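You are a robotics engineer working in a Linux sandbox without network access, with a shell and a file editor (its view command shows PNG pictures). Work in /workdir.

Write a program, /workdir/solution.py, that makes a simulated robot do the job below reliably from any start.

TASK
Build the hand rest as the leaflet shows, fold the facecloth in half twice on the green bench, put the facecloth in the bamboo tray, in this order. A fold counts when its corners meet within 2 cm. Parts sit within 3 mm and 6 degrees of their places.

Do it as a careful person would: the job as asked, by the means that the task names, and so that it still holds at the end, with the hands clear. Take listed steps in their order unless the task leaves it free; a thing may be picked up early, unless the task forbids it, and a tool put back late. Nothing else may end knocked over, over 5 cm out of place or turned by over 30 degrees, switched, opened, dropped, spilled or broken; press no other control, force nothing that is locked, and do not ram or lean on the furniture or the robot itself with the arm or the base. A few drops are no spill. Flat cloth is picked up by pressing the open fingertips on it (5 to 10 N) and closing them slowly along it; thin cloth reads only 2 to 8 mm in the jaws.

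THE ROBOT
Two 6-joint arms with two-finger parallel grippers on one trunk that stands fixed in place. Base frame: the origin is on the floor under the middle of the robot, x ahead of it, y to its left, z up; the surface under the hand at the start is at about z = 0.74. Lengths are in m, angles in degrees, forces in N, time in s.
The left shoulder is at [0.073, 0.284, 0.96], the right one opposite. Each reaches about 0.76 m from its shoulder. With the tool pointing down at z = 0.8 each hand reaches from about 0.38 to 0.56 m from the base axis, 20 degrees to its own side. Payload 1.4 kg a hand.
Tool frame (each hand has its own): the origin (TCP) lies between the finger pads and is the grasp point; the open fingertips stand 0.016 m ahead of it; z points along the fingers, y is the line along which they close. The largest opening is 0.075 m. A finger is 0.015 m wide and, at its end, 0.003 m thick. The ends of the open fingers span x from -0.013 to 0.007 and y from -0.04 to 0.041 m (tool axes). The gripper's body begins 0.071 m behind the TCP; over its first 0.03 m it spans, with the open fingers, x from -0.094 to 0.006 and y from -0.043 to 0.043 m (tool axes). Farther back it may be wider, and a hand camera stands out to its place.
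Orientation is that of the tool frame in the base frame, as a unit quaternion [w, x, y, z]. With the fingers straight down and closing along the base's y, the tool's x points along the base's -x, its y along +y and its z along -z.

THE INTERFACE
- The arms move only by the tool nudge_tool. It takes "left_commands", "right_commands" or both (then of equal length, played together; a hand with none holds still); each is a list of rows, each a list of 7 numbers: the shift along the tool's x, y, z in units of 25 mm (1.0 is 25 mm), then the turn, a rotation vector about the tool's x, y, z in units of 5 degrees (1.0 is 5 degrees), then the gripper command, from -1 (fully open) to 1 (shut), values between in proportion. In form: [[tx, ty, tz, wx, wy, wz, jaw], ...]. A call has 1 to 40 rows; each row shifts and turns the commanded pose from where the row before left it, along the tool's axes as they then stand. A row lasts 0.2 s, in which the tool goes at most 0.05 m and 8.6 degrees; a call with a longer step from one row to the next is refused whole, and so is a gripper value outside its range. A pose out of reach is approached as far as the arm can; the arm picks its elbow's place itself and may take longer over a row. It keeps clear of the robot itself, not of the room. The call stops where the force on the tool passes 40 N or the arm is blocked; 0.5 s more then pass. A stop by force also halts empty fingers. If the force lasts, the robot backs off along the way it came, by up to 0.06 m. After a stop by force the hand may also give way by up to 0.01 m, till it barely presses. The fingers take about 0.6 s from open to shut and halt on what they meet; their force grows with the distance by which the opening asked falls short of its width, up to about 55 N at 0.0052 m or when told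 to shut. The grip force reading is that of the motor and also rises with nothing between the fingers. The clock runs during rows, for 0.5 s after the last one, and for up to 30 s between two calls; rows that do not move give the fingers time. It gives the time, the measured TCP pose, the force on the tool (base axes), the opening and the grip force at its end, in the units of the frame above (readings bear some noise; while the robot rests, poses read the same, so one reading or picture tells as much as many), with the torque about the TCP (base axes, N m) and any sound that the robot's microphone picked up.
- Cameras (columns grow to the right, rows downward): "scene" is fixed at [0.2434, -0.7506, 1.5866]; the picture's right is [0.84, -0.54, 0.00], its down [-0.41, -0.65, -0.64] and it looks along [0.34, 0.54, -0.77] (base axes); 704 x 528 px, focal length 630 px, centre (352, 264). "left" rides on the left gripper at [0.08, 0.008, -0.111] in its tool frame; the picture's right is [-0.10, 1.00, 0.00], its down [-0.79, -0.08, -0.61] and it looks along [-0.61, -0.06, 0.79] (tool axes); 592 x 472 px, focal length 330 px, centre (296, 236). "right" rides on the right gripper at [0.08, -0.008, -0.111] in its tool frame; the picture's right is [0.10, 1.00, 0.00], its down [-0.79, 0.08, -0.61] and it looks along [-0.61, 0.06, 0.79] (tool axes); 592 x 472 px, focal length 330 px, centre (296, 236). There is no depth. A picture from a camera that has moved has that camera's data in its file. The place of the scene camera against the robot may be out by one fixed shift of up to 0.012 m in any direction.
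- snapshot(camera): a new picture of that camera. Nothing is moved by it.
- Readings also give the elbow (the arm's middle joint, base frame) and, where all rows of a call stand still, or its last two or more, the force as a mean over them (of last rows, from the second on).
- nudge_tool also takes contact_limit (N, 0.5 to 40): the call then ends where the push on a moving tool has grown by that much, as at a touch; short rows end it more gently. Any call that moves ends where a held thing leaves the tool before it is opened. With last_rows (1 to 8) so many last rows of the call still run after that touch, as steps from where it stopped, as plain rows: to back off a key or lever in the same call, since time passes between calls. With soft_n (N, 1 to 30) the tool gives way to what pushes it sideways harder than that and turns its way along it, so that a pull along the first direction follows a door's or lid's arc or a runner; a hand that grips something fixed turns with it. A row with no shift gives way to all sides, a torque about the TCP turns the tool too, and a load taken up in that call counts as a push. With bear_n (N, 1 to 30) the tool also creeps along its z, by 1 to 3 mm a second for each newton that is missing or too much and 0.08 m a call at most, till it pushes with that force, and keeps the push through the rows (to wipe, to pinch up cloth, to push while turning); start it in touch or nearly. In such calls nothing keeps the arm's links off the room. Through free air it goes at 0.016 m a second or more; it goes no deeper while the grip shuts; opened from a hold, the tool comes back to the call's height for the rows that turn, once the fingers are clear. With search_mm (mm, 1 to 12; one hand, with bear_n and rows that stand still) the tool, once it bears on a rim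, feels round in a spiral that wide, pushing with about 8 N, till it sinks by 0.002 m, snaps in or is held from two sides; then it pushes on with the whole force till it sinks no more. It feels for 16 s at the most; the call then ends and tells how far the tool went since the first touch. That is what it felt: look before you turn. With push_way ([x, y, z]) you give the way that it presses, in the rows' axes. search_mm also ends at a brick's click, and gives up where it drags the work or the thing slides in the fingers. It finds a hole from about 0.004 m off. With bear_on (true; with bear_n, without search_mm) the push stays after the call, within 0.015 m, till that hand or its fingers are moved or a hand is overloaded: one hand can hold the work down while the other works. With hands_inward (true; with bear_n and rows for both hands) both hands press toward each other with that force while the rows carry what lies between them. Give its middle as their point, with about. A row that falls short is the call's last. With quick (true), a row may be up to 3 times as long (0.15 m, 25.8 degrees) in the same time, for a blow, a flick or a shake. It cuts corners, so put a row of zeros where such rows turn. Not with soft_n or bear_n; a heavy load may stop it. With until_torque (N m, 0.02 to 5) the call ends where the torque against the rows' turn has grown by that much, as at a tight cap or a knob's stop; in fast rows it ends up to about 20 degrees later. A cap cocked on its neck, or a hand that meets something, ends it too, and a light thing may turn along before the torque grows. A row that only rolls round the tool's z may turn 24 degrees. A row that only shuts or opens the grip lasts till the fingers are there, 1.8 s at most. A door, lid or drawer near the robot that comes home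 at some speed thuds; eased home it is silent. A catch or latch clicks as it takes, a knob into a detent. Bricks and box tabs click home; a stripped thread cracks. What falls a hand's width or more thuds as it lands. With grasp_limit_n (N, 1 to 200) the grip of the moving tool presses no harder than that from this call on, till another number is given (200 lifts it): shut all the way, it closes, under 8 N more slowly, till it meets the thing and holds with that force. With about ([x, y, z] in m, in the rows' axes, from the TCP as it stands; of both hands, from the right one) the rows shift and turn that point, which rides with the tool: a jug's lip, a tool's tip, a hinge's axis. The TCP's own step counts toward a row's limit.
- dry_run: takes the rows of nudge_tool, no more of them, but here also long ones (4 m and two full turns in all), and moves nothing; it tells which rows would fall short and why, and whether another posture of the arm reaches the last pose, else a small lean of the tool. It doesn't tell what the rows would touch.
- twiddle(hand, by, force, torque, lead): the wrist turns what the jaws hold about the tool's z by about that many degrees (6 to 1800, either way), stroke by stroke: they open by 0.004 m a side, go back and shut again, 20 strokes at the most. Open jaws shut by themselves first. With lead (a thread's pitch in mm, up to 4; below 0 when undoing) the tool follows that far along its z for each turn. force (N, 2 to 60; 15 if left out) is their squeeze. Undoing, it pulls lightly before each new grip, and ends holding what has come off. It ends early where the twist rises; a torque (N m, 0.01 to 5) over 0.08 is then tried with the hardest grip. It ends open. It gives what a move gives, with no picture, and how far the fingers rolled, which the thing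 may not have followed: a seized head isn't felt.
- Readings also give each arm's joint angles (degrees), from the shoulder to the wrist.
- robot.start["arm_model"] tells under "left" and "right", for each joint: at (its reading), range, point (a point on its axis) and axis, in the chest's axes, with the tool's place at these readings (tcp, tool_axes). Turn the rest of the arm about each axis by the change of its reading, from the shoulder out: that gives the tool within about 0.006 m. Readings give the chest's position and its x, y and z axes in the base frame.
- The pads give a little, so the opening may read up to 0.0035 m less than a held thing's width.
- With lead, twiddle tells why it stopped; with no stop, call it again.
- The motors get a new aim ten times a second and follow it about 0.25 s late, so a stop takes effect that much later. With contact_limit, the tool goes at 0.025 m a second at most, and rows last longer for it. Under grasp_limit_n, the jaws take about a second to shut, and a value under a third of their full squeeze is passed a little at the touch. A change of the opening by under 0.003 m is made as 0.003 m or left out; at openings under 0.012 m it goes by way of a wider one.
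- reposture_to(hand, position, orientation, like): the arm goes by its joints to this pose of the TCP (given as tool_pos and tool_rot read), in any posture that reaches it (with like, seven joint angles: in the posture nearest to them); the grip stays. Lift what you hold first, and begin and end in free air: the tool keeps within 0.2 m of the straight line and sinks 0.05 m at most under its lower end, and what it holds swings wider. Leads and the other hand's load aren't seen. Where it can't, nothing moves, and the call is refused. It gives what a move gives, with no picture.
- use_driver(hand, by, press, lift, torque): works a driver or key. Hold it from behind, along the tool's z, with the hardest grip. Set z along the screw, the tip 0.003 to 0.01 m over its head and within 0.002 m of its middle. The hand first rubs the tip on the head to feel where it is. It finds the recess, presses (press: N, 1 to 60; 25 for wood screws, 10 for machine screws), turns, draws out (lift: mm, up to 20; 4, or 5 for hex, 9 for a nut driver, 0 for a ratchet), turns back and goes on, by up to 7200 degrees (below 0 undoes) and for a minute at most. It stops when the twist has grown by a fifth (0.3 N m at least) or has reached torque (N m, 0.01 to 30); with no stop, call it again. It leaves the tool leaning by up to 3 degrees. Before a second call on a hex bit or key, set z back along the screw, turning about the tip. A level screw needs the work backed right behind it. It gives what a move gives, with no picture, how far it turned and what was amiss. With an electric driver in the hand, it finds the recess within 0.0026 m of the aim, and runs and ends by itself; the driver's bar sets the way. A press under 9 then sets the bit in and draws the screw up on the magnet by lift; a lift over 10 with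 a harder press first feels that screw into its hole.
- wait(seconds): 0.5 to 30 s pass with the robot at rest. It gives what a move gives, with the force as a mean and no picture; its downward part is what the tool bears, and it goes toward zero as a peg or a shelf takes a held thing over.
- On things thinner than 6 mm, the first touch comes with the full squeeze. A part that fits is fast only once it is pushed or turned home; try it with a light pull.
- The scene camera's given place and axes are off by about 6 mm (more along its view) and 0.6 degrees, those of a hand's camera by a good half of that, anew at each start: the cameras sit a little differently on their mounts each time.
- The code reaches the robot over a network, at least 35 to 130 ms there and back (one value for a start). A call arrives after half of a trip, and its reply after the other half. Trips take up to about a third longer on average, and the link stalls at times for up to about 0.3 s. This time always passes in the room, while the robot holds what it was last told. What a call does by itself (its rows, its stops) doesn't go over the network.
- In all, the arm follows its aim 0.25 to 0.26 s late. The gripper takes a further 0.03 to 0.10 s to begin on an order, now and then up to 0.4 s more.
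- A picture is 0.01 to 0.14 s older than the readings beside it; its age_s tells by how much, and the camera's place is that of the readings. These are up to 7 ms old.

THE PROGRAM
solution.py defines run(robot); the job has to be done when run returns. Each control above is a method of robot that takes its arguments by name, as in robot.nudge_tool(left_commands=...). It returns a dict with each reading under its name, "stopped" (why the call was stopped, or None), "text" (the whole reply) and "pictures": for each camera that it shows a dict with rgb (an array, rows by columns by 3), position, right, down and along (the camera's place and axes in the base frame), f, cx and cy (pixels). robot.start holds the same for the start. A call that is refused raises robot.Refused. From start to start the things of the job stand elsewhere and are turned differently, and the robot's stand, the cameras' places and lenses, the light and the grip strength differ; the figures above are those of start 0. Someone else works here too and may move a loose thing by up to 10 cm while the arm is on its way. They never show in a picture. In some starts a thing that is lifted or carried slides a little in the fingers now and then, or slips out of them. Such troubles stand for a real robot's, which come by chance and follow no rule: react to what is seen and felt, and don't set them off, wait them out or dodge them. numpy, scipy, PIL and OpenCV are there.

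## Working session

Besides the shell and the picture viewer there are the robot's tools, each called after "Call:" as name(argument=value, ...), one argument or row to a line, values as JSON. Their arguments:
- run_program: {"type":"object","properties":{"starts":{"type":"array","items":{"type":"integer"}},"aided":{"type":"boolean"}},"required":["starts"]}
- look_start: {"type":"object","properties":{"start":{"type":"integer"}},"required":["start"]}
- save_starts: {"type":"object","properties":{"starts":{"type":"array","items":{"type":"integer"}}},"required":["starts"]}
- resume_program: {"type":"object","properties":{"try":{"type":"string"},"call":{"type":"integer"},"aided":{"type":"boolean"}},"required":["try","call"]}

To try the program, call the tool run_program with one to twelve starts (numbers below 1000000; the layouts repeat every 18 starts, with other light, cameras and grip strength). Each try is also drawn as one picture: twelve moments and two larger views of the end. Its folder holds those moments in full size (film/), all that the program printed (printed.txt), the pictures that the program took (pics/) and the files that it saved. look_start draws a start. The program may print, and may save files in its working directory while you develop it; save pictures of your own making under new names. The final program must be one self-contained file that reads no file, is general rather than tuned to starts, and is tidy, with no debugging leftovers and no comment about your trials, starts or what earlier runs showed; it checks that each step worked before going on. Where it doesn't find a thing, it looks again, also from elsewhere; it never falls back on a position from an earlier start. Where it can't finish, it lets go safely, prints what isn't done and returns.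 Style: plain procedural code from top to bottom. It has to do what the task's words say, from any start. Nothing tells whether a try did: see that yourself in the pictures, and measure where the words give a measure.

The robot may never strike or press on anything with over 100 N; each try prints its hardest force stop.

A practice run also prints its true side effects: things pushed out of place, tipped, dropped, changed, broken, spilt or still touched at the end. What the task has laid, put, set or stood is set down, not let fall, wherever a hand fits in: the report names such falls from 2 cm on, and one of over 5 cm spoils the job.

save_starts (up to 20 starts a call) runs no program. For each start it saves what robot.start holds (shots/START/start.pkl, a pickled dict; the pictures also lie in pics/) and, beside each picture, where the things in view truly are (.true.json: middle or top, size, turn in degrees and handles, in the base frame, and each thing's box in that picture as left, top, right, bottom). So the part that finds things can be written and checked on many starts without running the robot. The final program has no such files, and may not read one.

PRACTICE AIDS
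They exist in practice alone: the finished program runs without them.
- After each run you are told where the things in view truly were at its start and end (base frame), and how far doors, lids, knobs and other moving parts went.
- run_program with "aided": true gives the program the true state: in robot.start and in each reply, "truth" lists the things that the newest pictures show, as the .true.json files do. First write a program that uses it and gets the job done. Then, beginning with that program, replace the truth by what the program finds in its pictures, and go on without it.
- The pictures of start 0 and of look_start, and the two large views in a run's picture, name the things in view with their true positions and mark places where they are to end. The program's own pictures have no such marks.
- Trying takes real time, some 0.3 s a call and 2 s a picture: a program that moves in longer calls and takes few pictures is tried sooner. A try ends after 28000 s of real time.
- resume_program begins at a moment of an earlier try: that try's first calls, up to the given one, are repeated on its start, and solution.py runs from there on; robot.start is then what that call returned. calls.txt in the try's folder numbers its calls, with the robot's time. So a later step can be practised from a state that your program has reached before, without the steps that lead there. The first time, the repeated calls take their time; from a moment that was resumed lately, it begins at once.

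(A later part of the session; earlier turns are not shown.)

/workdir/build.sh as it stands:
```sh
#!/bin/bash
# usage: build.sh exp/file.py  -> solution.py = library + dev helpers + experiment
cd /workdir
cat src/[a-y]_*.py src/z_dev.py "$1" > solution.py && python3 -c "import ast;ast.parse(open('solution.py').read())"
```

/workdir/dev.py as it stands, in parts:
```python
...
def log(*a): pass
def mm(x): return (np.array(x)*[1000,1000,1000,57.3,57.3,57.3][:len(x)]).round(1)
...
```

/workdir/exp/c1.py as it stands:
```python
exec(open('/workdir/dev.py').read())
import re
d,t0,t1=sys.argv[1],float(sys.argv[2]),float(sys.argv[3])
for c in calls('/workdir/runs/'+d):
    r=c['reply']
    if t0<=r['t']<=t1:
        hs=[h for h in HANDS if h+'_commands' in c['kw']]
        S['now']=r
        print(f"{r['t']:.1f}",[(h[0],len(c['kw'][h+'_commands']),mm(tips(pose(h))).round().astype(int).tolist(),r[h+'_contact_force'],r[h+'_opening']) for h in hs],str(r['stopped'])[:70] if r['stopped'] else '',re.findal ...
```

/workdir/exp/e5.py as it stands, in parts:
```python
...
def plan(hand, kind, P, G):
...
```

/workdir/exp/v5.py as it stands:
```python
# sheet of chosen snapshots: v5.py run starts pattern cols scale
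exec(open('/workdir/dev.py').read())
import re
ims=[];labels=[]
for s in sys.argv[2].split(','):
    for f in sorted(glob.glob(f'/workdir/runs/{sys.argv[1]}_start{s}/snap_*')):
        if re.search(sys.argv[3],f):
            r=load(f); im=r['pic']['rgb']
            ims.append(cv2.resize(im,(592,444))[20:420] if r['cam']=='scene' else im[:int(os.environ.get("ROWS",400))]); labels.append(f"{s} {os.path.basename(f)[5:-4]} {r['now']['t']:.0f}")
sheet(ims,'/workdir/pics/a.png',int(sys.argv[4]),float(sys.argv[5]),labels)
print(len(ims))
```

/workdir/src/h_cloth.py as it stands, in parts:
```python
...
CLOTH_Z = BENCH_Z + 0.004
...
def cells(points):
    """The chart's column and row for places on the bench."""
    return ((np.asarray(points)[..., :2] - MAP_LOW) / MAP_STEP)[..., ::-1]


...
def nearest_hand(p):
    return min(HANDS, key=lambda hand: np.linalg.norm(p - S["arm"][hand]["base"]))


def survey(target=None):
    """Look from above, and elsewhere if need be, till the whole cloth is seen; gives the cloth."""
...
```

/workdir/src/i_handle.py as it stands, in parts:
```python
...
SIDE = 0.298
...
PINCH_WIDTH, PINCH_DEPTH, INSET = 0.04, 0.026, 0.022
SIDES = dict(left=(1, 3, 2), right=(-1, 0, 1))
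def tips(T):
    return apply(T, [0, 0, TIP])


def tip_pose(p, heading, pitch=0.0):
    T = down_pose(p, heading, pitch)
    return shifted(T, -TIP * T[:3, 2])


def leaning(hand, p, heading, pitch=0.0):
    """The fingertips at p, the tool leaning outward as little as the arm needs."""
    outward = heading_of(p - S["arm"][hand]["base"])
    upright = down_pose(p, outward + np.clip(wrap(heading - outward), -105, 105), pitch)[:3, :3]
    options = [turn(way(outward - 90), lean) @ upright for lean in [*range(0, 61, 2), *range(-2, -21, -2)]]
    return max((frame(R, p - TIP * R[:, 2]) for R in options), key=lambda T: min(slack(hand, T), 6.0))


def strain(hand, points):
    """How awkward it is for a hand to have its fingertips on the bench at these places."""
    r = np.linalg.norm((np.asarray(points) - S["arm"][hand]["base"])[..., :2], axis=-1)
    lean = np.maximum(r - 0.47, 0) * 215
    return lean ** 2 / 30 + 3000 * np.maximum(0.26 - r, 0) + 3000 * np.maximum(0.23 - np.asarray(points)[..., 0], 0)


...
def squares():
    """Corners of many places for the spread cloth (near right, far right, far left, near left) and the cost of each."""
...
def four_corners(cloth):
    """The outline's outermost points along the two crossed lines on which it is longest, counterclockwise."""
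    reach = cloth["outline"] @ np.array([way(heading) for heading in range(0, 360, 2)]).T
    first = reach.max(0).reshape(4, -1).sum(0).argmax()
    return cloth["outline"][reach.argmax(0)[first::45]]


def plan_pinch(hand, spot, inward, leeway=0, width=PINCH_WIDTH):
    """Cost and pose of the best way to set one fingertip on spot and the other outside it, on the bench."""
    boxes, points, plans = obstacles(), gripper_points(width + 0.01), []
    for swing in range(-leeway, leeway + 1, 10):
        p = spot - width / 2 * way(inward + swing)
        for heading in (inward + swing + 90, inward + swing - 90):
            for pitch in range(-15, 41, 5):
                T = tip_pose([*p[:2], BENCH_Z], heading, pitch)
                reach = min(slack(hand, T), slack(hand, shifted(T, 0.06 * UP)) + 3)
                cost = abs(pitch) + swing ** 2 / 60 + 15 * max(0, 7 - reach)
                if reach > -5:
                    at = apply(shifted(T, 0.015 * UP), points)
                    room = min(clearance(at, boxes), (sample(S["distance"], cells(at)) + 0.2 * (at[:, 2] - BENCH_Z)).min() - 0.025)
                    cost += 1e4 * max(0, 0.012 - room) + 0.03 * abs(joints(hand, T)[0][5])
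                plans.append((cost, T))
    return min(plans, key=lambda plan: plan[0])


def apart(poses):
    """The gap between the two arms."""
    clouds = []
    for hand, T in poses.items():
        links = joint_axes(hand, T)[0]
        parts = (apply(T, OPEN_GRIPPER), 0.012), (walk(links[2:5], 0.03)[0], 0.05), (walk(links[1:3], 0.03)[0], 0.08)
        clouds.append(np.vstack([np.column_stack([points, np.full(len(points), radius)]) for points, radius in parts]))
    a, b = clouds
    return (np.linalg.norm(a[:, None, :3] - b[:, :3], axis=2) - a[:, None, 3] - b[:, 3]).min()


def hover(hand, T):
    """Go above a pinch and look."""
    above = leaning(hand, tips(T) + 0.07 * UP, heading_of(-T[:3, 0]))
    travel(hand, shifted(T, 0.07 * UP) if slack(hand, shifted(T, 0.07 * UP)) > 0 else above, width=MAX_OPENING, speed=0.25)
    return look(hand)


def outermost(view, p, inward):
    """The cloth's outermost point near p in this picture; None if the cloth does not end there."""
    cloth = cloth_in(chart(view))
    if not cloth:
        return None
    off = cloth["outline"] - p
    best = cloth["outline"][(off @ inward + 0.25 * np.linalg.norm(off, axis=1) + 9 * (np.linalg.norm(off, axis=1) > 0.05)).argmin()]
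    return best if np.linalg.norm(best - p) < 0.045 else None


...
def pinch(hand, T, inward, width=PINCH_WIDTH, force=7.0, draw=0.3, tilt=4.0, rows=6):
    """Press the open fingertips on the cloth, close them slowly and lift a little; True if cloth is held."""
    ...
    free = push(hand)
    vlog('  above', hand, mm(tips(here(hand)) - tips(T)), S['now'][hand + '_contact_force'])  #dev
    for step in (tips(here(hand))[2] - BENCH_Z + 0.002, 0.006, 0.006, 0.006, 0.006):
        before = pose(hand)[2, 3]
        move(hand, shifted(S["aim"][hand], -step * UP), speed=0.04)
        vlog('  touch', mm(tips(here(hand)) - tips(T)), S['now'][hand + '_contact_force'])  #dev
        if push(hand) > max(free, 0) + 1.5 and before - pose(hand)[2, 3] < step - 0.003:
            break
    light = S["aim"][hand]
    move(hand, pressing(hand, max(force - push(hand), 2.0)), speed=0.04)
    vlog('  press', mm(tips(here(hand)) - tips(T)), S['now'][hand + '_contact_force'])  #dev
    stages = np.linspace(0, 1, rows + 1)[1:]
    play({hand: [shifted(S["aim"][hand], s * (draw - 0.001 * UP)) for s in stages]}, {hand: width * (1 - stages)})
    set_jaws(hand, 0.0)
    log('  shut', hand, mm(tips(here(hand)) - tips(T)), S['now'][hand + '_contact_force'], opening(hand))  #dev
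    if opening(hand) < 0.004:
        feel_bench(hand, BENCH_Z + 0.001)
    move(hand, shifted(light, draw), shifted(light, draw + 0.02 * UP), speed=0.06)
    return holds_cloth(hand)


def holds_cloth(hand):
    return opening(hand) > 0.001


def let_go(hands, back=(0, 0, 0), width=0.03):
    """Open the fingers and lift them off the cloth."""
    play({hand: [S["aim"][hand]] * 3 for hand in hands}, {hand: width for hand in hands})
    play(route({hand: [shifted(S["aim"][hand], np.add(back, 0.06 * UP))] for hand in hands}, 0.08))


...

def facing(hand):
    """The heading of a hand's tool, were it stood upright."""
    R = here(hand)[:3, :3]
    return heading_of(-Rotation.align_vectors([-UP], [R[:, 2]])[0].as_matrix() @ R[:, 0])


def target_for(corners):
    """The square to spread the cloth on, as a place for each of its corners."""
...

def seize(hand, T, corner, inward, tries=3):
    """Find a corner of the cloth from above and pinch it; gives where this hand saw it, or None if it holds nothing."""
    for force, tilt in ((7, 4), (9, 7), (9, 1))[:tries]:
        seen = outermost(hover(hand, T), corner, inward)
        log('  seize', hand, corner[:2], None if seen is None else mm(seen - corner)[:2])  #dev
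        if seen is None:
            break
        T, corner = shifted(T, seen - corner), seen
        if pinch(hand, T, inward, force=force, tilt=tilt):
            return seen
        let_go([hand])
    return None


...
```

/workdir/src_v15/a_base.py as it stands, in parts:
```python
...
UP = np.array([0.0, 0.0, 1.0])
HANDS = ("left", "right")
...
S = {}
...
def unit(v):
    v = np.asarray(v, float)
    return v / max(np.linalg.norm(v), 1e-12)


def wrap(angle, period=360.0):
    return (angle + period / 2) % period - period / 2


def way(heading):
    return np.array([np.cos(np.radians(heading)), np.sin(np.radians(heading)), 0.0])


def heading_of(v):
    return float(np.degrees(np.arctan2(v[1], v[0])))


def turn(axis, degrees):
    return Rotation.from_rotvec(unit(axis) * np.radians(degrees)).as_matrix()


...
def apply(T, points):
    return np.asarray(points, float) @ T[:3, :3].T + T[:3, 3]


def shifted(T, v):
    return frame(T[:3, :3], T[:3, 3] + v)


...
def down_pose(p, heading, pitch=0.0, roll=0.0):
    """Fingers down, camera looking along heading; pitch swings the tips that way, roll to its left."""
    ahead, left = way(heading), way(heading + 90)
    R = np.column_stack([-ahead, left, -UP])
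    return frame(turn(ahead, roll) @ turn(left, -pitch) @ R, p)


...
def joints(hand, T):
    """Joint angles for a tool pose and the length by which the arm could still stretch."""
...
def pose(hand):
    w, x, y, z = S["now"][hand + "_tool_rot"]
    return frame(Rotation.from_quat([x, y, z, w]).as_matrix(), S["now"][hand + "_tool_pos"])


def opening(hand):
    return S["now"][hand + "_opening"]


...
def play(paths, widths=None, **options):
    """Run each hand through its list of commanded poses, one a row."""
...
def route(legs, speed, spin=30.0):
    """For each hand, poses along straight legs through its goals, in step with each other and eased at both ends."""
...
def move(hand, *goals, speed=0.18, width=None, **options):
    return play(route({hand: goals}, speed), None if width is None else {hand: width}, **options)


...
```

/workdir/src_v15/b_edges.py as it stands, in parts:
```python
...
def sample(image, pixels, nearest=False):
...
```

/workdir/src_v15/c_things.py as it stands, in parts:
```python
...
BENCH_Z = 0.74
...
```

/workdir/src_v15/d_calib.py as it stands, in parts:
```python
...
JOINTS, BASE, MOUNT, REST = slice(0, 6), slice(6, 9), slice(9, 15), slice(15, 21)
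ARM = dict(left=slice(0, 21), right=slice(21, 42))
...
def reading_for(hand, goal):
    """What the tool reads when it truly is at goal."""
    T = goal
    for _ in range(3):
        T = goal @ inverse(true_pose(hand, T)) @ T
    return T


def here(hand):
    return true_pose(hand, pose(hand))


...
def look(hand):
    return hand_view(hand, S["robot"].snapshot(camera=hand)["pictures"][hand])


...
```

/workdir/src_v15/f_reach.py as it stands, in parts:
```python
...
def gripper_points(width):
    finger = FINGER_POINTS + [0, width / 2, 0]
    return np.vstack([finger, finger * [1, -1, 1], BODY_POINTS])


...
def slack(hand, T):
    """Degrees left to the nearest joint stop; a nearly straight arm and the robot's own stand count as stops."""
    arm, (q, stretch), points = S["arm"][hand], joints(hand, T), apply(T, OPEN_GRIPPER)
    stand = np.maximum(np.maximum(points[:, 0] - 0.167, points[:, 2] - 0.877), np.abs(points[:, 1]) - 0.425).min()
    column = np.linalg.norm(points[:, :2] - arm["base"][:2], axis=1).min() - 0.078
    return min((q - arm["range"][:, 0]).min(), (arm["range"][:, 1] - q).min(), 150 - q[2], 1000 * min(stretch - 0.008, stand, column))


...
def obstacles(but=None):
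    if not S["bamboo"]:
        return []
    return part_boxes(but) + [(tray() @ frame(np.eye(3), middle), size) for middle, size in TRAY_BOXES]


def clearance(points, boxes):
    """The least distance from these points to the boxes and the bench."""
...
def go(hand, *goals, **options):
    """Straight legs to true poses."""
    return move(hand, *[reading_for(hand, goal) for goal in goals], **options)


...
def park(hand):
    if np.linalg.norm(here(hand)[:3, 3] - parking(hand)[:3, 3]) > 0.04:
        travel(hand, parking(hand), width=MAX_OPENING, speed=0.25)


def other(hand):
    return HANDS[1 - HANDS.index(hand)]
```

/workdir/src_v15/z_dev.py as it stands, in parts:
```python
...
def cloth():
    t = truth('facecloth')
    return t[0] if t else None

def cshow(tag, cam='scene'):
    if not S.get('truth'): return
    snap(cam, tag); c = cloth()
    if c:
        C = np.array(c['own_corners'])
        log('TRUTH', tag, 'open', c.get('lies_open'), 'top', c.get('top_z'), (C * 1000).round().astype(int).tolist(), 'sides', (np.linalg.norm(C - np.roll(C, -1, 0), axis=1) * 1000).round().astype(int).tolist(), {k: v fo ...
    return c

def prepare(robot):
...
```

View /workdir/pics/a.png

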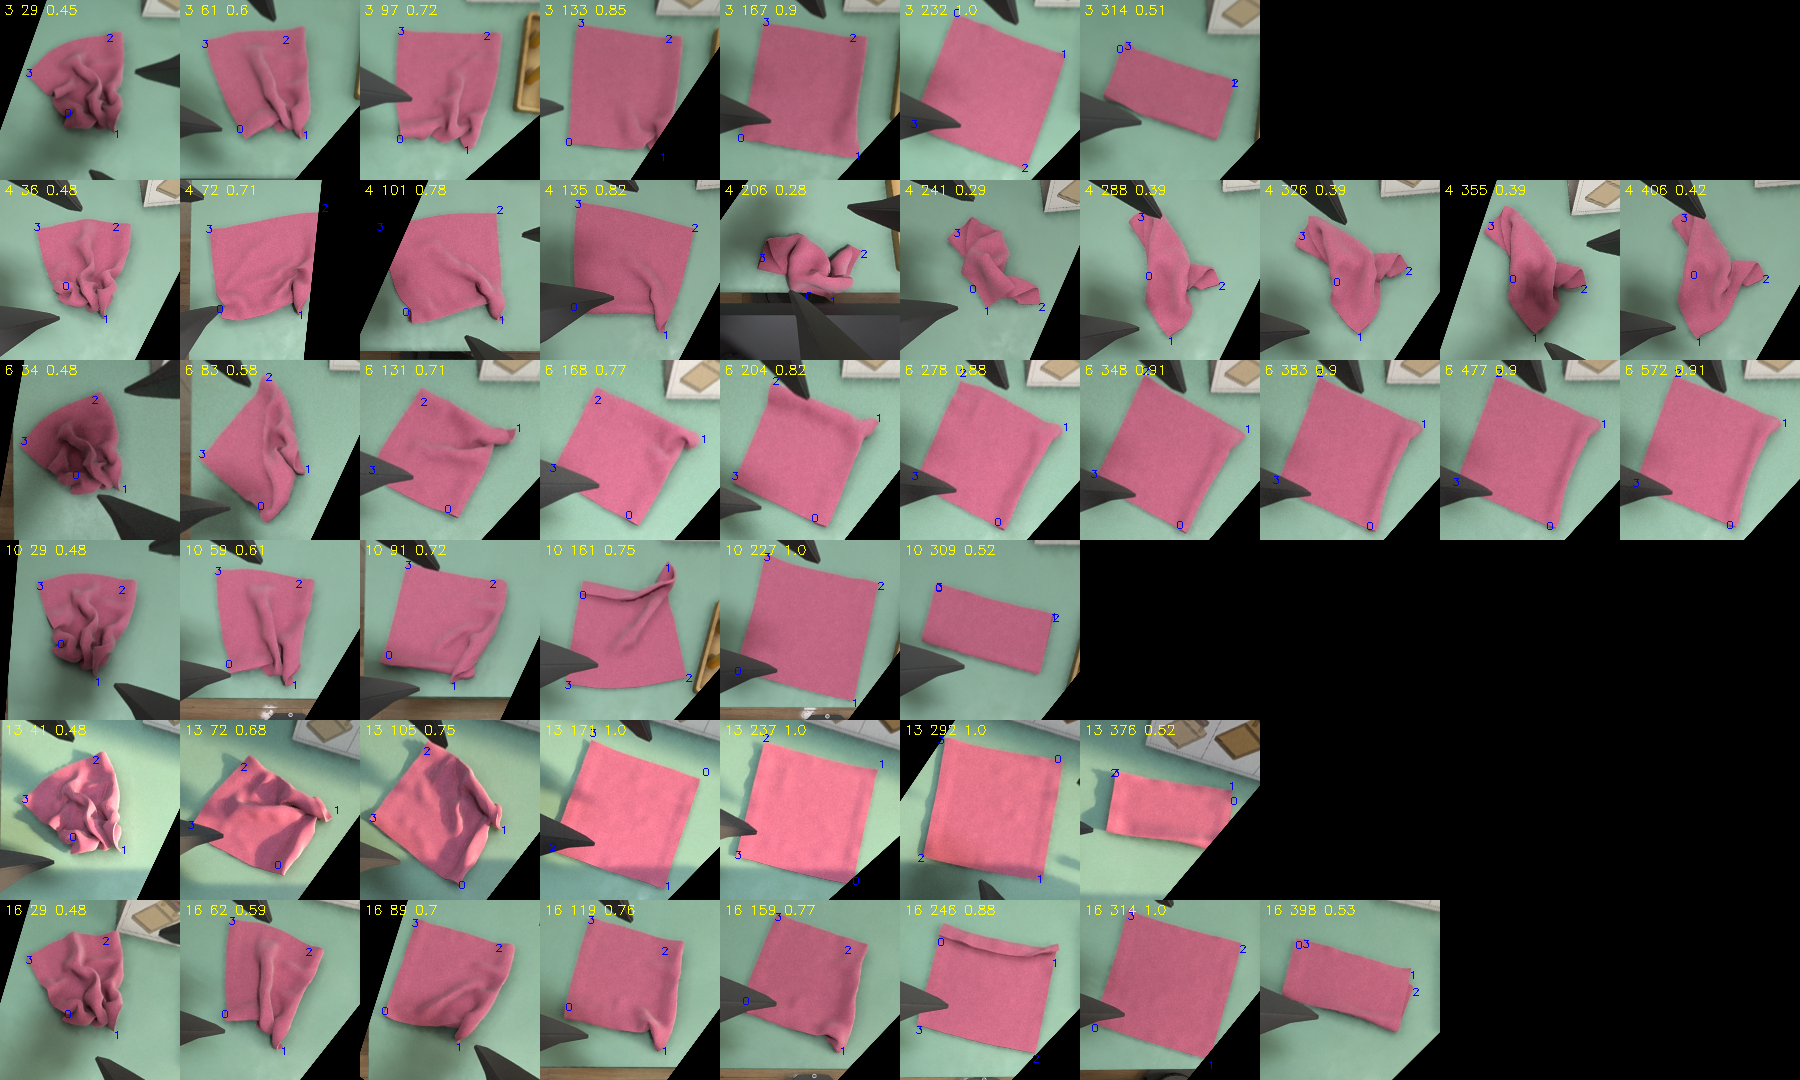

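```bash
cd /workdir; for s in 3 16 13 10; do echo == $s; grep -E 'TRUTH (state|pinched|over|folded)' runs/017_start$s/log.txt | tail -4 | sed -E 's/.*TRUTH //; s/open.*top [0-9.]* //; s/sides.*//'; done; python3 exp/c1.py 017_start4 170 185 | cut -c1-220;  grep -E 'shut right' runs/017_start6/log.txt | tail -4;  rm -f pics/a.png; ls runs/017_start6 | grep right_ | tail -7 | tr '\n' ' '; ROWS=360 python3 exp/v5.py 017 6 '0(3[5-9]|4[0-9]).*right_hover' 3 0.8
```

```text
== 3
state [[617, 211, 743], [516, -54, 751], [236, 42, 744], [344, 317, 743]] 
pinched [[601, 230, 743], [504, -45, 751], [244, 54, 759], [352, 304, 751]] 
over [[600, 226, 743], [507, -43, 751], [498, -44, 754], [590, 212, 749]] 
folded [[595, 235, 743], [511, -45, 750], [511, -46, 756], [603, 217, 766]] 
== 16
state [[336, 294, 743], [245, 10, 743], [530, -70, 744], [612, 205, 753]] 
pinched [[347, 283, 756], [259, 26, 744], [494, -74, 743], [609, 196, 753]] 
over [[592, 208, 758], [508, -53, 755], [494, -75, 743], [610, 196, 753]] 
folded [[609, 213, 753], [536, -67, 749], [494, -75, 743], [612, 196, 748]] 
== 13
state [[544, -143, 745], [249, -101, 743], [302, 192, 743], [591, 144, 745]] 
pinched [[520, -149, 746], [263, -90, 745], [320, 188, 754], [588, 140, 745]] 
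over [[513, -150, 745], [524, -134, 748], [569, 146, 758], [587, 140, 743]] 
folded [[517, -150, 743], [553, -145, 751], [585, 145, 758], [587, 139, 744]] 
== 10
state [[365, 328, 743], [286, 39, 743], [574, -25, 748], [645, 256, 751]] 
pinched [[375, 319, 753], [301, 45, 763], [566, -28, 745], [642, 260, 750]] 
over [[625, 263, 756], [549, -15, 763], [568, -29, 745], [644, 260, 747]] 
folded [[641, 260, 753], [569, -22, 750], [567, -28, 744], [643, 260, 748]] 
171.4 [('r', 6, [262, 191, 778], [1.0, 1.7, -0.2], 0.04)]  
172.8 [('r', 4, [262, 195, 774], [1.4, 1.5, 1.4], 0.04)]  
174.0 [('r', 3, [262, 192, 763], [-0.2, -0.4, 1.1], 0.04)]  
175.4 [('r', 4, [261, 194, 757], [-0.2, -0.4, 3.0], 0.04)]  
177.3 [('r', 6, [261, 193, 755], [-0.2, 0.5, 8.6], 0.04)]  
179.1 [('r', 6, [265, 193, 756], [0.7, 1.4, 7.3], 0.0064)]  
179.9 [('r', 1, [265, 193, 756], [0.4, 0.7, 8.5], 0.0064)]  
182.4 [('r', 7, [264, 192, 766], [-0.1, 1.1, -0.7], 0.0034)]  
[ 449.6]   shut right [-0.2 -1.1  3.9] [-0.3, 0.0, -0.3] 0.0
[ 508.8]   shut right [ 8.  -0.7  4.8] [-0.5, -1.0, 1.0] 0.0
[ 526.6]   shut right [ 2.9 -1.1  4.7] [0.3, 1.0, 0.2] 0.0
[ 544.7]   shut right [13.  -2.7  3. ] [0.4, -1.1, 0.5] 0.0
snap_007_right_hover.pkl snap_041_right_hover.pkl snap_042_right_hover.pkl snap_043_right_hover.pkl snap_048_right_hover.pkl snap_049_right_hover.pkl snap_050_right_hover.pkl 5
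```

View /workdir/pics/a.png

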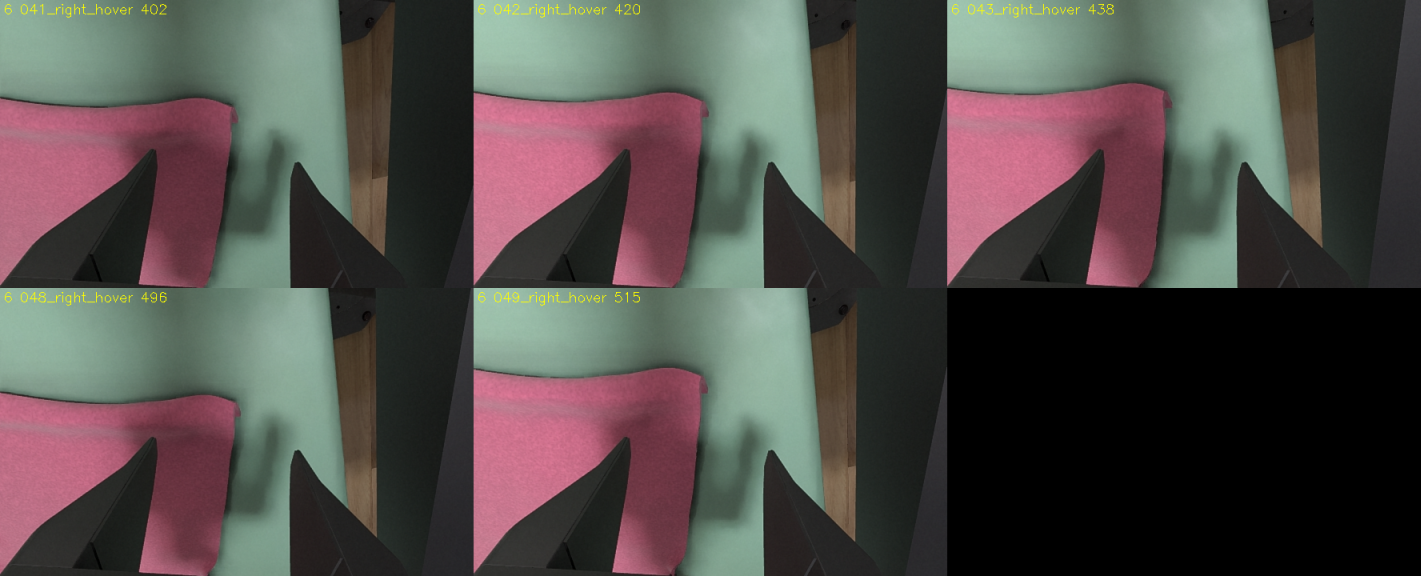

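```bash
cd /workdir; python3 - <<'E'
s=open('src/f_reach.py').read()
s=s.replace('''    stand = np.maximum(''','''    q = q - np.degrees(S["x"][ARM[hand]][JOINTS]) * [arm["sign"], 1, 1, 1, arm["sign"], arm["sign"]]
    stand = np.maximum(''')
open('src/f_reach.py','w').write(s)
s=open('src/i_handle.py').read()
a=s.index('def plan_pinch'); b=s.index('def apart')
s=s[:a]+'''def plan_pinch(hand, spot, closings, beside=None, width=PINCH_WIDTH):
    """Cost and pose of the best way to set one fingertip on spot and the other outside it, on the bench.
    closings: headings from the outer finger to the inner one, each with its cost; beside: the other hand's pose."""
    boxes, points, plans = obstacles(), gripper_points(width + 0.01), []
    for closing, extra in closings:
        for heading in (closing + 90, closing - 90):
            for pitch in range(-25, 41, 5):
                T = tip_pose([*(spot - width / 2 * way(closing))[:2], BENCH_Z], heading, pitch)
                reach = min(slack(hand, T), slack(hand, shifted(T, 0.06 * UP)) + 3)
                plans.append((extra + abs(pitch) + 15 * max(0, 8 - reach) + 0.03 * abs(joints(hand, T)[0][5]), T))
    best = (np.inf, None)
    for cost, T in sorted(plans, key=lambda plan: plan[0]):
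        if cost < best[0]:
            at = apply(shifted(T, 0.015 * UP), points)
            room = min(clearance(at, boxes), (sample(S["distance"], cells(at)) + 0.2 * (at[:, 2] - BENCH_Z)).min() - 0.025)
            if beside is not None:
                room = min(room, *[apart({hand: shifted(T, lift * UP), other(hand): beside}) - 0.008 for lift in (0, 0.07)])
            best = min(best, (cost + 1e4 * max(0, 0.012 - room), T), key=lambda plan: plan[0])
    return best


def plan_corner(hand, corner, inward, swing, leeway=10, beside=None):
    """A pinch at a corner that closes about this many degrees off the way inward."""
    spot = corner + (PINCH_DEPTH + 0.005 * abs(swing) / 45) * inward
    closings = [(heading_of(inward) + swing + d, d * d / 60) for d in range(-leeway, leeway + 1, 10) if abs(swing + d) < 56]
    return plan_pinch(hand, spot, closings, beside)


'''+s[b:]
s=s.replace('''    move(hand, shifted(light, draw), shifted(light, draw + 0.02 * UP), speed=0.06)
    return holds_cloth(hand)''','''    ease = shifted(light, (pose(hand)[:3, 3] - light[:3, 3]) * [1, 1, 0] - lag * [1, 1, 0])
    move(hand, ease, shifted(ease, 0.01 * UP), speed=0.05)
    return holds_cloth(hand)''')
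s=s.replace('''    light = S["aim"][hand]
''','''    light = S["aim"][hand]
    lag = pose(hand)[:3, 3] - light[:3, 3]
''')
a=s.index('def let_go'); b=s.index('def facing')
s=s[:a]+'''def let_go(hands, onward=None):
    """Open the fingers and lift them off the cloth; onward: the way in which the held edge is to fall."""
    opened, paths = np.linspace(0.01, 0.04, 4), {}
    for hand in hands:
        closing = here(hand)[:3, 1]
        aside = np.zeros(3) if onward is None else closing * np.sign(closing @ onward)
        paths[hand] = [shifted(S["aim"][hand], width / 2 * aside * [1, 1, aside[2] > 0]) for width in opened]
    play(paths, {hand: np.maximum(opened, S["jaw"][hand]) for hand in hands})
    onward = np.zeros(3) if onward is None else 0.015 * onward
    play(route({hand: [shifted(S["aim"][hand], onward + z * UP) for z in (0.02, 0.065)] for hand in hands}, 0.07))


def carry(paths, speed=0.1):
    """Take the fingertips of each hand through its places, each with the tool's heading and pitch; True if all went well."""
    reply = play(route({hand: [reading_for(hand, leaning(hand, *stop)) for stop in path] for hand, path in paths.items()}, speed))
    arrived = all(np.linalg.norm(tips(here(hand)) - path[-1][0]) < 0.035 for hand, path in paths.items())
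    return arrived and not reply["stopped"] and all(map(holds_cloth, paths))


def set_down(hands):
    """Lower what is held to the bench where the hands are, and let it go."""
    for _ in range(2):
        places = {hand: tips(here(hand)) for hand in hands}
        if any(holds_cloth(hand) and p[2] > CLOTH_Z + 0.03 for hand, p in places.items()):
            carry({hand: [([max(p[0], 0.26), p[1], CLOTH_Z + 0.02], facing(hand))] for hand, p in places.items()})
    let_go(hands)


'''+s[b:]
a=s.index('def seize(')
s=s[:a]+'''def seize(hand, corner, inward, swings, leeway=10, beside=None):
    """Find a corner of the cloth from above and pinch it, trying each swing in turn.
    Gives where this hand saw the corner, or None if it holds nothing."""
    for swing, (force, tilt) in zip(swings, ((7, 3), (9, 6), (9, 1))):
        cost, T = plan_corner(hand, corner, inward, swing, leeway, beside)
        if cost < 90:
            seen = outermost(hover(hand, T), corner, inward)
            log('  seize', hand, corner[:2], None if seen is None else mm(seen - corner)[:2])  #dev
            if seen is None:
                break
            if pinch(hand, shifted(T, seen - corner), inward, force=force, tilt=tilt):
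                return seen
            corner = seen
            let_go([hand])
    return None


def pull(hand, corner, inward, goal):
    """Pinch the cloth at a corner and draw that along the bench to goal."""
    park(other(hand))
    log('pull', hand, corner[:2], '->', goal[:2])  #dev
    seen = seize(hand, corner, inward, (0, 30, -30), 40)
    if seen is not None:
        start, end = tips(here(hand)), goal + seen - corner + 0.016 * inward + 0.012 * UP
        carry({hand: [(start + (end - start) * [s, s, 1], facing(hand)) for s in (0.1, 0.4, 0.7, 1.0)]})
        let_go([hand])


def axes_of(corners):
    """The directions ahead and to the left along the sides of a four-cornered piece."""
    ahead, left = corners[1] + corners[2] - corners[0] - corners[3], corners[2] + corners[3] - corners[0] - corners[1]
    ahead = unit(unit(ahead) + np.cross(unit(left), UP))
    return ahead, np.cross(UP, ahead)


def in_order(corners):
    """The corners as near right, far right, far left and near left."""
    return max((np.roll(corners, k, 0) for k in range(4)), key=lambda c: axes_of(c)[0] @ way(-20))


def plan_pair(corners):
    """Cost of pinching the two near corners from the front, and the right hand's pose for it."""
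    ahead, left = axes_of(corners)
    guess = leaning("right", corners[0] + INSET * left, heading_of(left), 20)
    first, T = plan_corner("left", corners[3], unit(ahead - left), 45, 10, guess)
    second, T = plan_corner("right", corners[0], unit(ahead + left), -45, 10, T)
    log('pair', round(first), round(second), 'yaw', round(heading_of(ahead)))  #dev
    return first + second, T


def seize_pair(corners, swings):
    """Pinch both near corners; gives where each hand saw its own, or None with both hands empty."""
    ahead, left = axes_of(corners)
    seen, beside = {}, plan_pair(corners)[1]
    park("right")
    for hand, (side, near, _) in SIDES.items():
        seen[hand] = seize(hand, corners[near], unit(ahead - side * left), side * np.array(swings), 10, beside)
        beside = here(hand)
        if seen[hand] is None:
            let_go(list(seen))
            return None
    return seen


def hang_and_lay(corners, square):
    """Lift the cloth by its near corners till it hangs free, and lay it out on the square."""
    seen = seize_pair(corners, (45, 0, -45))
    if not seen:
        return
    ahead, left = axes_of(square)
    width = min(np.linalg.norm(corners[0] - corners[3]) + 0.01, SIDE) - 2 * INSET - 0.004
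    rise, lay = {}, {}
    for hand, (side, near, _) in SIDES.items():
        start, heading = tips(here(hand)), facing(hand)
        middle = square.mean(0) + side * width / 2 * left + (seen[hand] - corners[near]) * [0.5, 0.5, 0]
        turned = wrap(heading_of(left * np.sign(here(hand)[:3, 1] @ (ahead - side * left))) + 180 - heading)
        pitch = -10 * side * np.sign(way(heading + turned) @ left)
        top = middle - 0.185 * ahead + 0.305 * UP
        rise[hand] = [(start + (top - start) * [s ** 2, s ** 2, s], heading + s * turned, pitch) for s in np.linspace(0, 1, 7)[1:]]
        lay[hand] = [(middle + s * ahead + z * UP, heading + turned, pitch)
                     for s, z in ((-0.165, 0.265), (-0.11, 0.225), (-0.04, 0.165), (0.03, 0.105), (0.09, 0.045), (0.135, 0.008))]
        log('  turn', hand, round(heading), round(turned))  #dev
    if carry(rise, 0.12) or any(map(holds_cloth, HANDS)) and tips(here("left"))[2] > CLOTH_Z + 0.15:
        if carry(lay, 0.1):
            return let_go(HANDS, ahead)
    set_down(HANDS)


def is_flat(cloth, corners):
    sides = np.linalg.norm(corners - np.roll(corners, 1, 0), axis=1)
    diagonals = np.linalg.norm(corners[:2] - corners[2:], axis=1) / np.sqrt(2)
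    size = np.sqrt(cloth["area"])
    log('shape', (sides * 1000).round(), (diagonals * 1000).round(), 'area', round(size * 1000))  #dev
    return size > SIDE - 0.014 and sides.min() > size - 0.018 and diagonals.min() > size - 0.014


def spread_out(cloth):
    """One step toward a flat cloth; gives the place where it then lies, or None if it is ready to be folded."""
    corners = in_order(four_corners(cloth))
    flat, handy = is_flat(cloth, corners), plan_pair(corners)[0] < 80
    if handy and flat and strain("right", corners[1]) + strain("left", corners[2]) < 50:
        return None
    if handy and np.linalg.norm(corners[0] - corners[3]) > 0.21:
        square = S["squares"][0][S["squares"][1].argmin()]
        hang_and_lay(corners, square)
        return square.mean(0)
    goals = target_for(corners)
    outward = np.array([unit(p - corners.mean(0)) for p in corners])
    need = (((goals - corners) * outward).sum(1) + 0.5 * np.linalg.norm(goals - corners, axis=1)) * [1, 0.3, 0.3, 1]
    k = need.argmax()
    pull(min(HANDS, key=lambda hand: strain(hand, [corners[k], goals[k]]).sum() + 100 * (hand != nearest_hand(cloth["middle"]))),
         corners[k], -outward[k], goals[k])
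    return (cloth["middle"] + goals.mean(0)) / 2


def fold_over(onward, marks, pitches):
    """Take the held edge over in an arc and set it on the opposite one.
    marks: for each hand the corner to meet, the way inward there, and the fingertips' place from that corner."""
    starts, headings = {hand: tips(here(hand)) for hand in marks}, {hand: facing(hand) for hand in marks}
    ends = {hand: corner + grip for hand, (corner, _, grip) in marks.items()}

    def arc(degrees):
        return {hand: [(starts[hand] + (ends[hand] - starts[hand]) * (1 - np.cos(a)) / 2 + 0.075 * np.sin(a) * UP, headings[hand], pitches[hand])
                       for a in np.radians(degrees)] for hand in marks}
    if not carry(arc([15, 35, 60, 85, 110]), 0.08):
        return set_down(list(marks))
    for hand, (corner, inward, grip) in marks.items():
        seen = outermost(look(hand), corner, inward, 0.06)
        log('  mark', hand, None if seen is None else mm(seen - corner)[:2], opening(hand))  #dev
        ends[hand] = ends[hand] if seen is None else seen + grip
    if not carry(arc([130, 150, 170]), 0.07):
        return set_down(list(marks))
    for _ in range(2):
        play(route({hand: [shifted(S["aim"][hand], ends[hand] - tips(here(hand)))] for hand in marks}, 0.04))
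    log('  miss', [(mm(ends[hand] - tips(here(hand))).tolist(), opening(hand)) for hand in marks])  #dev
    cshow('over')  #dev
    let_go(list(marks), onward)


def first_fold(cloth):
    """Take the near corners over onto the far ones."""
    corners = in_order(four_corners(cloth))
    ahead, left = axes_of(corners)
    seen = seize_pair(corners, (45, 45, 35))
    if seen:
        cshow('pinched')  #dev
        marks = {hand: (corners[far], -unit(ahead + side * left), 0.009 * UP - INSET * (ahead + side * left)) for hand, (side, _, far) in SIDES.items()}
        fold_over(ahead, marks, {hand: -10 * side * np.sign(way(facing(hand)) @ left) for hand, (side, _, _) in SIDES.items()})


def box_of(cloth):
    """The corners of the least rectangle round the cloth, in order."""
    box = cv2.boxPoints(cv2.minAreaRect(cloth["outline"][:, :2].astype(np.float32))).astype(float)
    box = np.column_stack([box, np.full(4, CLOTH_Z)])
    return in_order(box if np.cross(box[1] - box[0], box[2] - box[1])[2] > 0 else box[::-1])


def second_fold(cloth):
    """Take the left end of the folded strip over onto its right end."""
    corners, hand = box_of(cloth), "left"
    ahead, left = axes_of(corners)
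    park(other(hand))
    grip = -0.065 * ahead - 0.025 * left
    T = plan_pinch(hand, corners[2] + grip, [(heading_of(-left), 0)], width=0.042)[1]
    seen = outermost(hover(hand, T), corners[2], -unit(ahead + left))
    log('  end', None if seen is None else mm(seen - corners[2]))  #dev
    if seen is None:
        return
    if not pinch(hand, shifted(T, seen - corners[2]), -left, 0.042, 9, tilt=5):
        return let_go([hand])
    cshow('pinched')  #dev
    fold_over(-left, {hand: (corners[1], unit(left - ahead), 0.016 * UP - 0.065 * ahead + 0.025 * left)}, {hand: 0})
'''
s=s.replace('''def outermost(view, p, inward):''','''def outermost(view, p, inward, reach=0.05):''').replace("> 0.05)).argmin()]\n    return best if np.linalg.norm(best - p) < 0.045","> reach)).argmin()]\n    return best if np.linalg.norm(best - p) < reach - 0.005")
open('src/i_handle.py','w').write(s)
E
cat > exp/e13.py <<'E'

def run(robot):
    prepare(robot)
    c = survey()
    for k in range(9):
        S['squares'] = squares()
        cshow('state')
        where = spread_out(c)
        if where is None: break
        c = survey(where)
    else:
        return
    first_fold(c)
    cshow('folded')
    c = survey(c['middle'] + 0.07 * way(-20))
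    is_flat(c, box_of(c))
    second_fold(c)
    cshow('folded')
    c = survey(c['middle'] + 0.07 * way(-110))
    is_flat(c, box_of(c))
E
python3 - <<'E'
exec(open('/workdir/dev.py').read())
# heading sanity: tool y for heading 70 and the sign used in hang_and_lay
T=down_pose([0,0,0],70); print(T[:3,1], heading_of(T[:3,1]))
E
./build.sh exp/e13.py
```

```text
[-0.9397  0.342   0.    ] 160.0
```

Call:
run_program(
  starts=[3,4,6,10,1],
  aided=true,
)

```text
start 3: the program ran to its end; ended at 360 s after 179 calls; force stops 0; side effects: none; picture: runs/018_start3/film.png
truly, at the start (base frame, m): walnut bridge middle [0.46, -0.278, 0.756], turned 173.0 degrees; brass leg middle [0.528, -0.144, 0.782], turned -8.0 degrees; brass leg middle [0.439, -0.132, 0.782], turned -8.0 degrees; wrist cushion middle [0.526, -0.209, 0.759], turned 170.0 degrees; wrist cushion middle [0.413, -0.194, 0.759], turned 174.0 degrees; facecloth middle [0.455, 0.152, 0.756], its own corners [[0.399, 0.205, 0.743], [0.347, 0.086, 0.753], [0.584, 0.103, 0.743], [0.496, 0.302, 0.746]], 45% lying open; green bench top [0.527, -0.003, 0.74], turned -90.0 degrees; bamboo tray top [0.467, -0.222, 0.747], turned 172.0 degrees; bamboo tray middle [0.463, -0.252, 0.751], turned 172.0 degrees
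truly, at the end (base frame, m): walnut bridge middle [0.46, -0.278, 0.756], turned 173.0 degrees; brass leg middle [0.528, -0.144, 0.782], turned -8.0 degrees; brass leg middle [0.439, -0.132, 0.782], turned -8.0 degrees; wrist cushion middle [0.526, -0.209, 0.759], turned 170.0 degrees; wrist cushion middle [0.413, -0.194, 0.759], turned 174.0 degrees; facecloth middle [0.466, 0.047, 0.752], its own corners [[0.485, -0.048, 0.753], [0.495, -0.046, 0.749], [0.495, -0.049, 0.743], [0.497, -0.033, 0.759]], 28% lying open; green bench top [0.527, -0.003, 0.74], turned -90.0 degrees; bamboo tray top [0.467, -0.222, 0.747], turned 172.0 degrees; bamboo tray middle [0.463, -0.252, 0.751], turned 172.0 degrees

start 4: the program ran to its end; ended at 333 s after 170 calls; force stops 0; side effects: none; picture: runs/018_start4/film.png
truly, at the start (base frame, m): walnut bridge middle [0.353, -0.201, 0.756], turned 8.0 degrees; brass leg middle [0.321, -0.347, 0.782], turned -173.0 degrees; brass leg middle [0.41, -0.336, 0.782], turned -173.0 degrees; wrist cushion middle [0.306, -0.285, 0.759], turned 5.0 degrees; wrist cushion middle [0.419, -0.271, 0.759], turned 9.0 degrees; facecloth middle [0.444, 0.223, 0.755], its own corners [[0.404, 0.282, 0.743], [0.324, 0.183, 0.752], [0.549, 0.159, 0.743], [0.55, 0.353, 0.746]], 48% lying open; green bench top [0.527, 0.047, 0.74], turned -90.0 degrees; bamboo tray top [0.36, -0.257, 0.747], turned 7.0 degrees; bamboo tray middle [0.356, -0.226, 0.751], turned 7.0 degrees
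truly, at the end (base frame, m): walnut bridge middle [0.353, -0.201, 0.756], turned 8.0 degrees; brass leg middle [0.321, -0.347, 0.782], turned -173.0 degrees; brass leg middle [0.41, -0.336, 0.782], turned -173.0 degrees; wrist cushion middle [0.306, -0.285, 0.759], turned 5.0 degrees; wrist cushion middle [0.419, -0.271, 0.759], turned 9.0 degrees; facecloth middle [0.479, 0.111, 0.751], its own corners [[0.507, 0.015, 0.755], [0.514, 0.005, 0.749], [0.515, -0.001, 0.743], [0.595, 0.171, 0.743]], 35% lying open; green bench top [0.527, 0.047, 0.74], turned -90.0 degrees; bamboo tray top [0.36, -0.257, 0.747], turned 7.0 degrees; bamboo tray middle [0.356, -0.226, 0.751], turned 7.0 degrees

start 6: the program ran to its end; ended at 303 s after 156 calls; force stops 1, the hardest at 40 N; side effects: none; picture: runs/018_start6/film.png
truly, at the start (base frame, m): walnut bridge middle [0.391, -0.43, 0.756], turned 73.0 degrees; brass leg middle [0.51, -0.521, 0.782], turned -108.0 degrees; brass leg middle [0.537, -0.435, 0.782], turned -108.0 degrees; wrist cushion middle [0.447, -0.508, 0.759], turned 70.0 degrees; wrist cushion middle [0.481, -0.399, 0.759], turned 74.0 degrees; facecloth middle [0.457, 0.2, 0.755], its own corners [[0.395, 0.234, 0.743], [0.362, 0.113, 0.755], [0.58, 0.188, 0.743], [0.479, 0.362, 0.746]], 48% lying open; green bench top [0.527, -0.053, 0.74], turned -90.0 degrees; bamboo tray top [0.444, -0.447, 0.747], turned 72.0 degrees; bamboo tray middle [0.415, -0.438, 0.751], turned 72.0 degrees
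truly, at the end (base frame, m): walnut bridge middle [0.391, -0.43, 0.756], turned 73.0 degrees; brass leg middle [0.51, -0.521, 0.782], turned -108.0 degrees; brass leg middle [0.537, -0.435, 0.782], turned -108.0 degrees; wrist cushion middle [0.447, -0.508, 0.759], turned 70.0 degrees; wrist cushion middle [0.481, -0.399, 0.759], turned 74.0 degrees; facecloth middle [0.479, 0.087, 0.752], its own corners [[0.498, -0.026, 0.751], [0.507, -0.024, 0.748], [0.611, 0.138, 0.743], [0.491, -0.009, 0.76]], 36% lying open; green bench top [0.527, -0.053, 0.74], turned -90.0 degrees; bamboo tray top [0.444, -0.447, 0.747], turned 72.0 degrees; bamboo tray middle [0.415, -0.438, 0.751], turned 72.0 degrees

start 10: the program ran to its end; ended at 326 s after 160 calls; force stops 0; side effects: none; picture: runs/018_start10/film.png
truly, at the start (base frame, m): walnut bridge middle [0.435, -0.245, 0.756], turned 166.0 degrees; brass leg middle [0.521, -0.122, 0.782], turned -15.0 degrees; brass leg middle [0.434, -0.098, 0.782], turned -15.0 degrees; wrist cushion middle [0.511, -0.186, 0.759], turned 163.0 degrees; wrist cushion middle [0.401, -0.156, 0.759], turned 167.0 degrees; facecloth middle [0.57, 0.23, 0.756], its own corners [[0.535, 0.302, 0.743], [0.443, 0.211, 0.754], [0.668, 0.152, 0.743], [0.678, 0.354, 0.745]], 48% lying open; green bench top [0.627, -0.003, 0.74], turned -90.0 degrees; bamboo tray top [0.45, -0.191, 0.747], turned 165.0 degrees; bamboo tray middle [0.442, -0.221, 0.751], turned 165.0 degrees
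truly, at the end (base frame, m): walnut bridge middle [0.435, -0.245, 0.756], turned 166.0 degrees; brass leg middle [0.521, -0.122, 0.782], turned -15.0 degrees; brass leg middle [0.434, -0.098, 0.782], turned -15.0 degrees; wrist cushion middle [0.511, -0.186, 0.759], turned 163.0 degrees; wrist cushion middle [0.401, -0.156, 0.759], turned 167.0 degrees; facecloth middle [0.522, 0.054, 0.752], its own corners [[0.573, -0.033, 0.753], [0.58, -0.025, 0.749], [0.583, -0.023, 0.743], [0.57, -0.016, 0.76]], 27% lying open; green bench top [0.627, -0.003, 0.74], turned -90.0 degrees; bamboo tray top [0.45, -0.191, 0.747], turned 165.0 degrees; bamboo tray middle [0.442, -0.221, 0.751], turned 165.0 degrees

start 1: the program ran to its end; ended at 386 s after 191 calls; force stops 0; side effects: none; picture: runs/018_start1/film.png
truly, at the start (base frame, m): walnut bridge middle [0.42, -0.159, 0.756], turned 22.0 degrees; brass leg middle [0.424, -0.308, 0.782], turned -159.0 degrees; brass leg middle [0.508, -0.276, 0.782], turned -159.0 degrees; wrist cushion middle [0.394, -0.251, 0.759], turned 19.0 degrees; wrist cushion middle [0.501, -0.21, 0.759], turned 23.0 degrees; facecloth middle [0.492, 0.267, 0.756], its own corners [[0.464, 0.291, 0.743], [0.378, 0.243, 0.75], [0.595, 0.233, 0.743], [0.546, 0.401, 0.745]], 43% lying open; green bench top [0.527, 0.047, 0.74], turned -90.0 degrees; bamboo tray top [0.44, -0.211, 0.747], turned 21.0 degrees; bamboo tray middle [0.429, -0.182, 0.751], turned 21.0 degrees
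truly, at the end (base frame, m): walnut bridge middle [0.42, -0.159, 0.756], turned 22.0 degrees; brass leg middle [0.424, -0.308, 0.782], turned -159.0 degrees; brass leg middle [0.508, -0.276, 0.782], turned -159.0 degrees; wrist cushion middle [0.394, -0.251, 0.759], turned 19.0 degrees; wrist cushion middle [0.501, -0.21, 0.759], turned 23.0 degrees; facecloth middle [0.455, 0.176, 0.753], its own corners [[0.484, 0.084, 0.752], [0.502, 0.092, 0.749], [0.51, 0.093, 0.743], [0.495, 0.097, 0.76]], 28% lying open; green bench top [0.527, 0.047, 0.74], turned -90.0 degrees; bamboo tray top [0.44, -0.211, 0.747], turned 21.0 degrees; bamboo tray middle [0.429, -0.182, 0.751], turned 21.0 degrees
```

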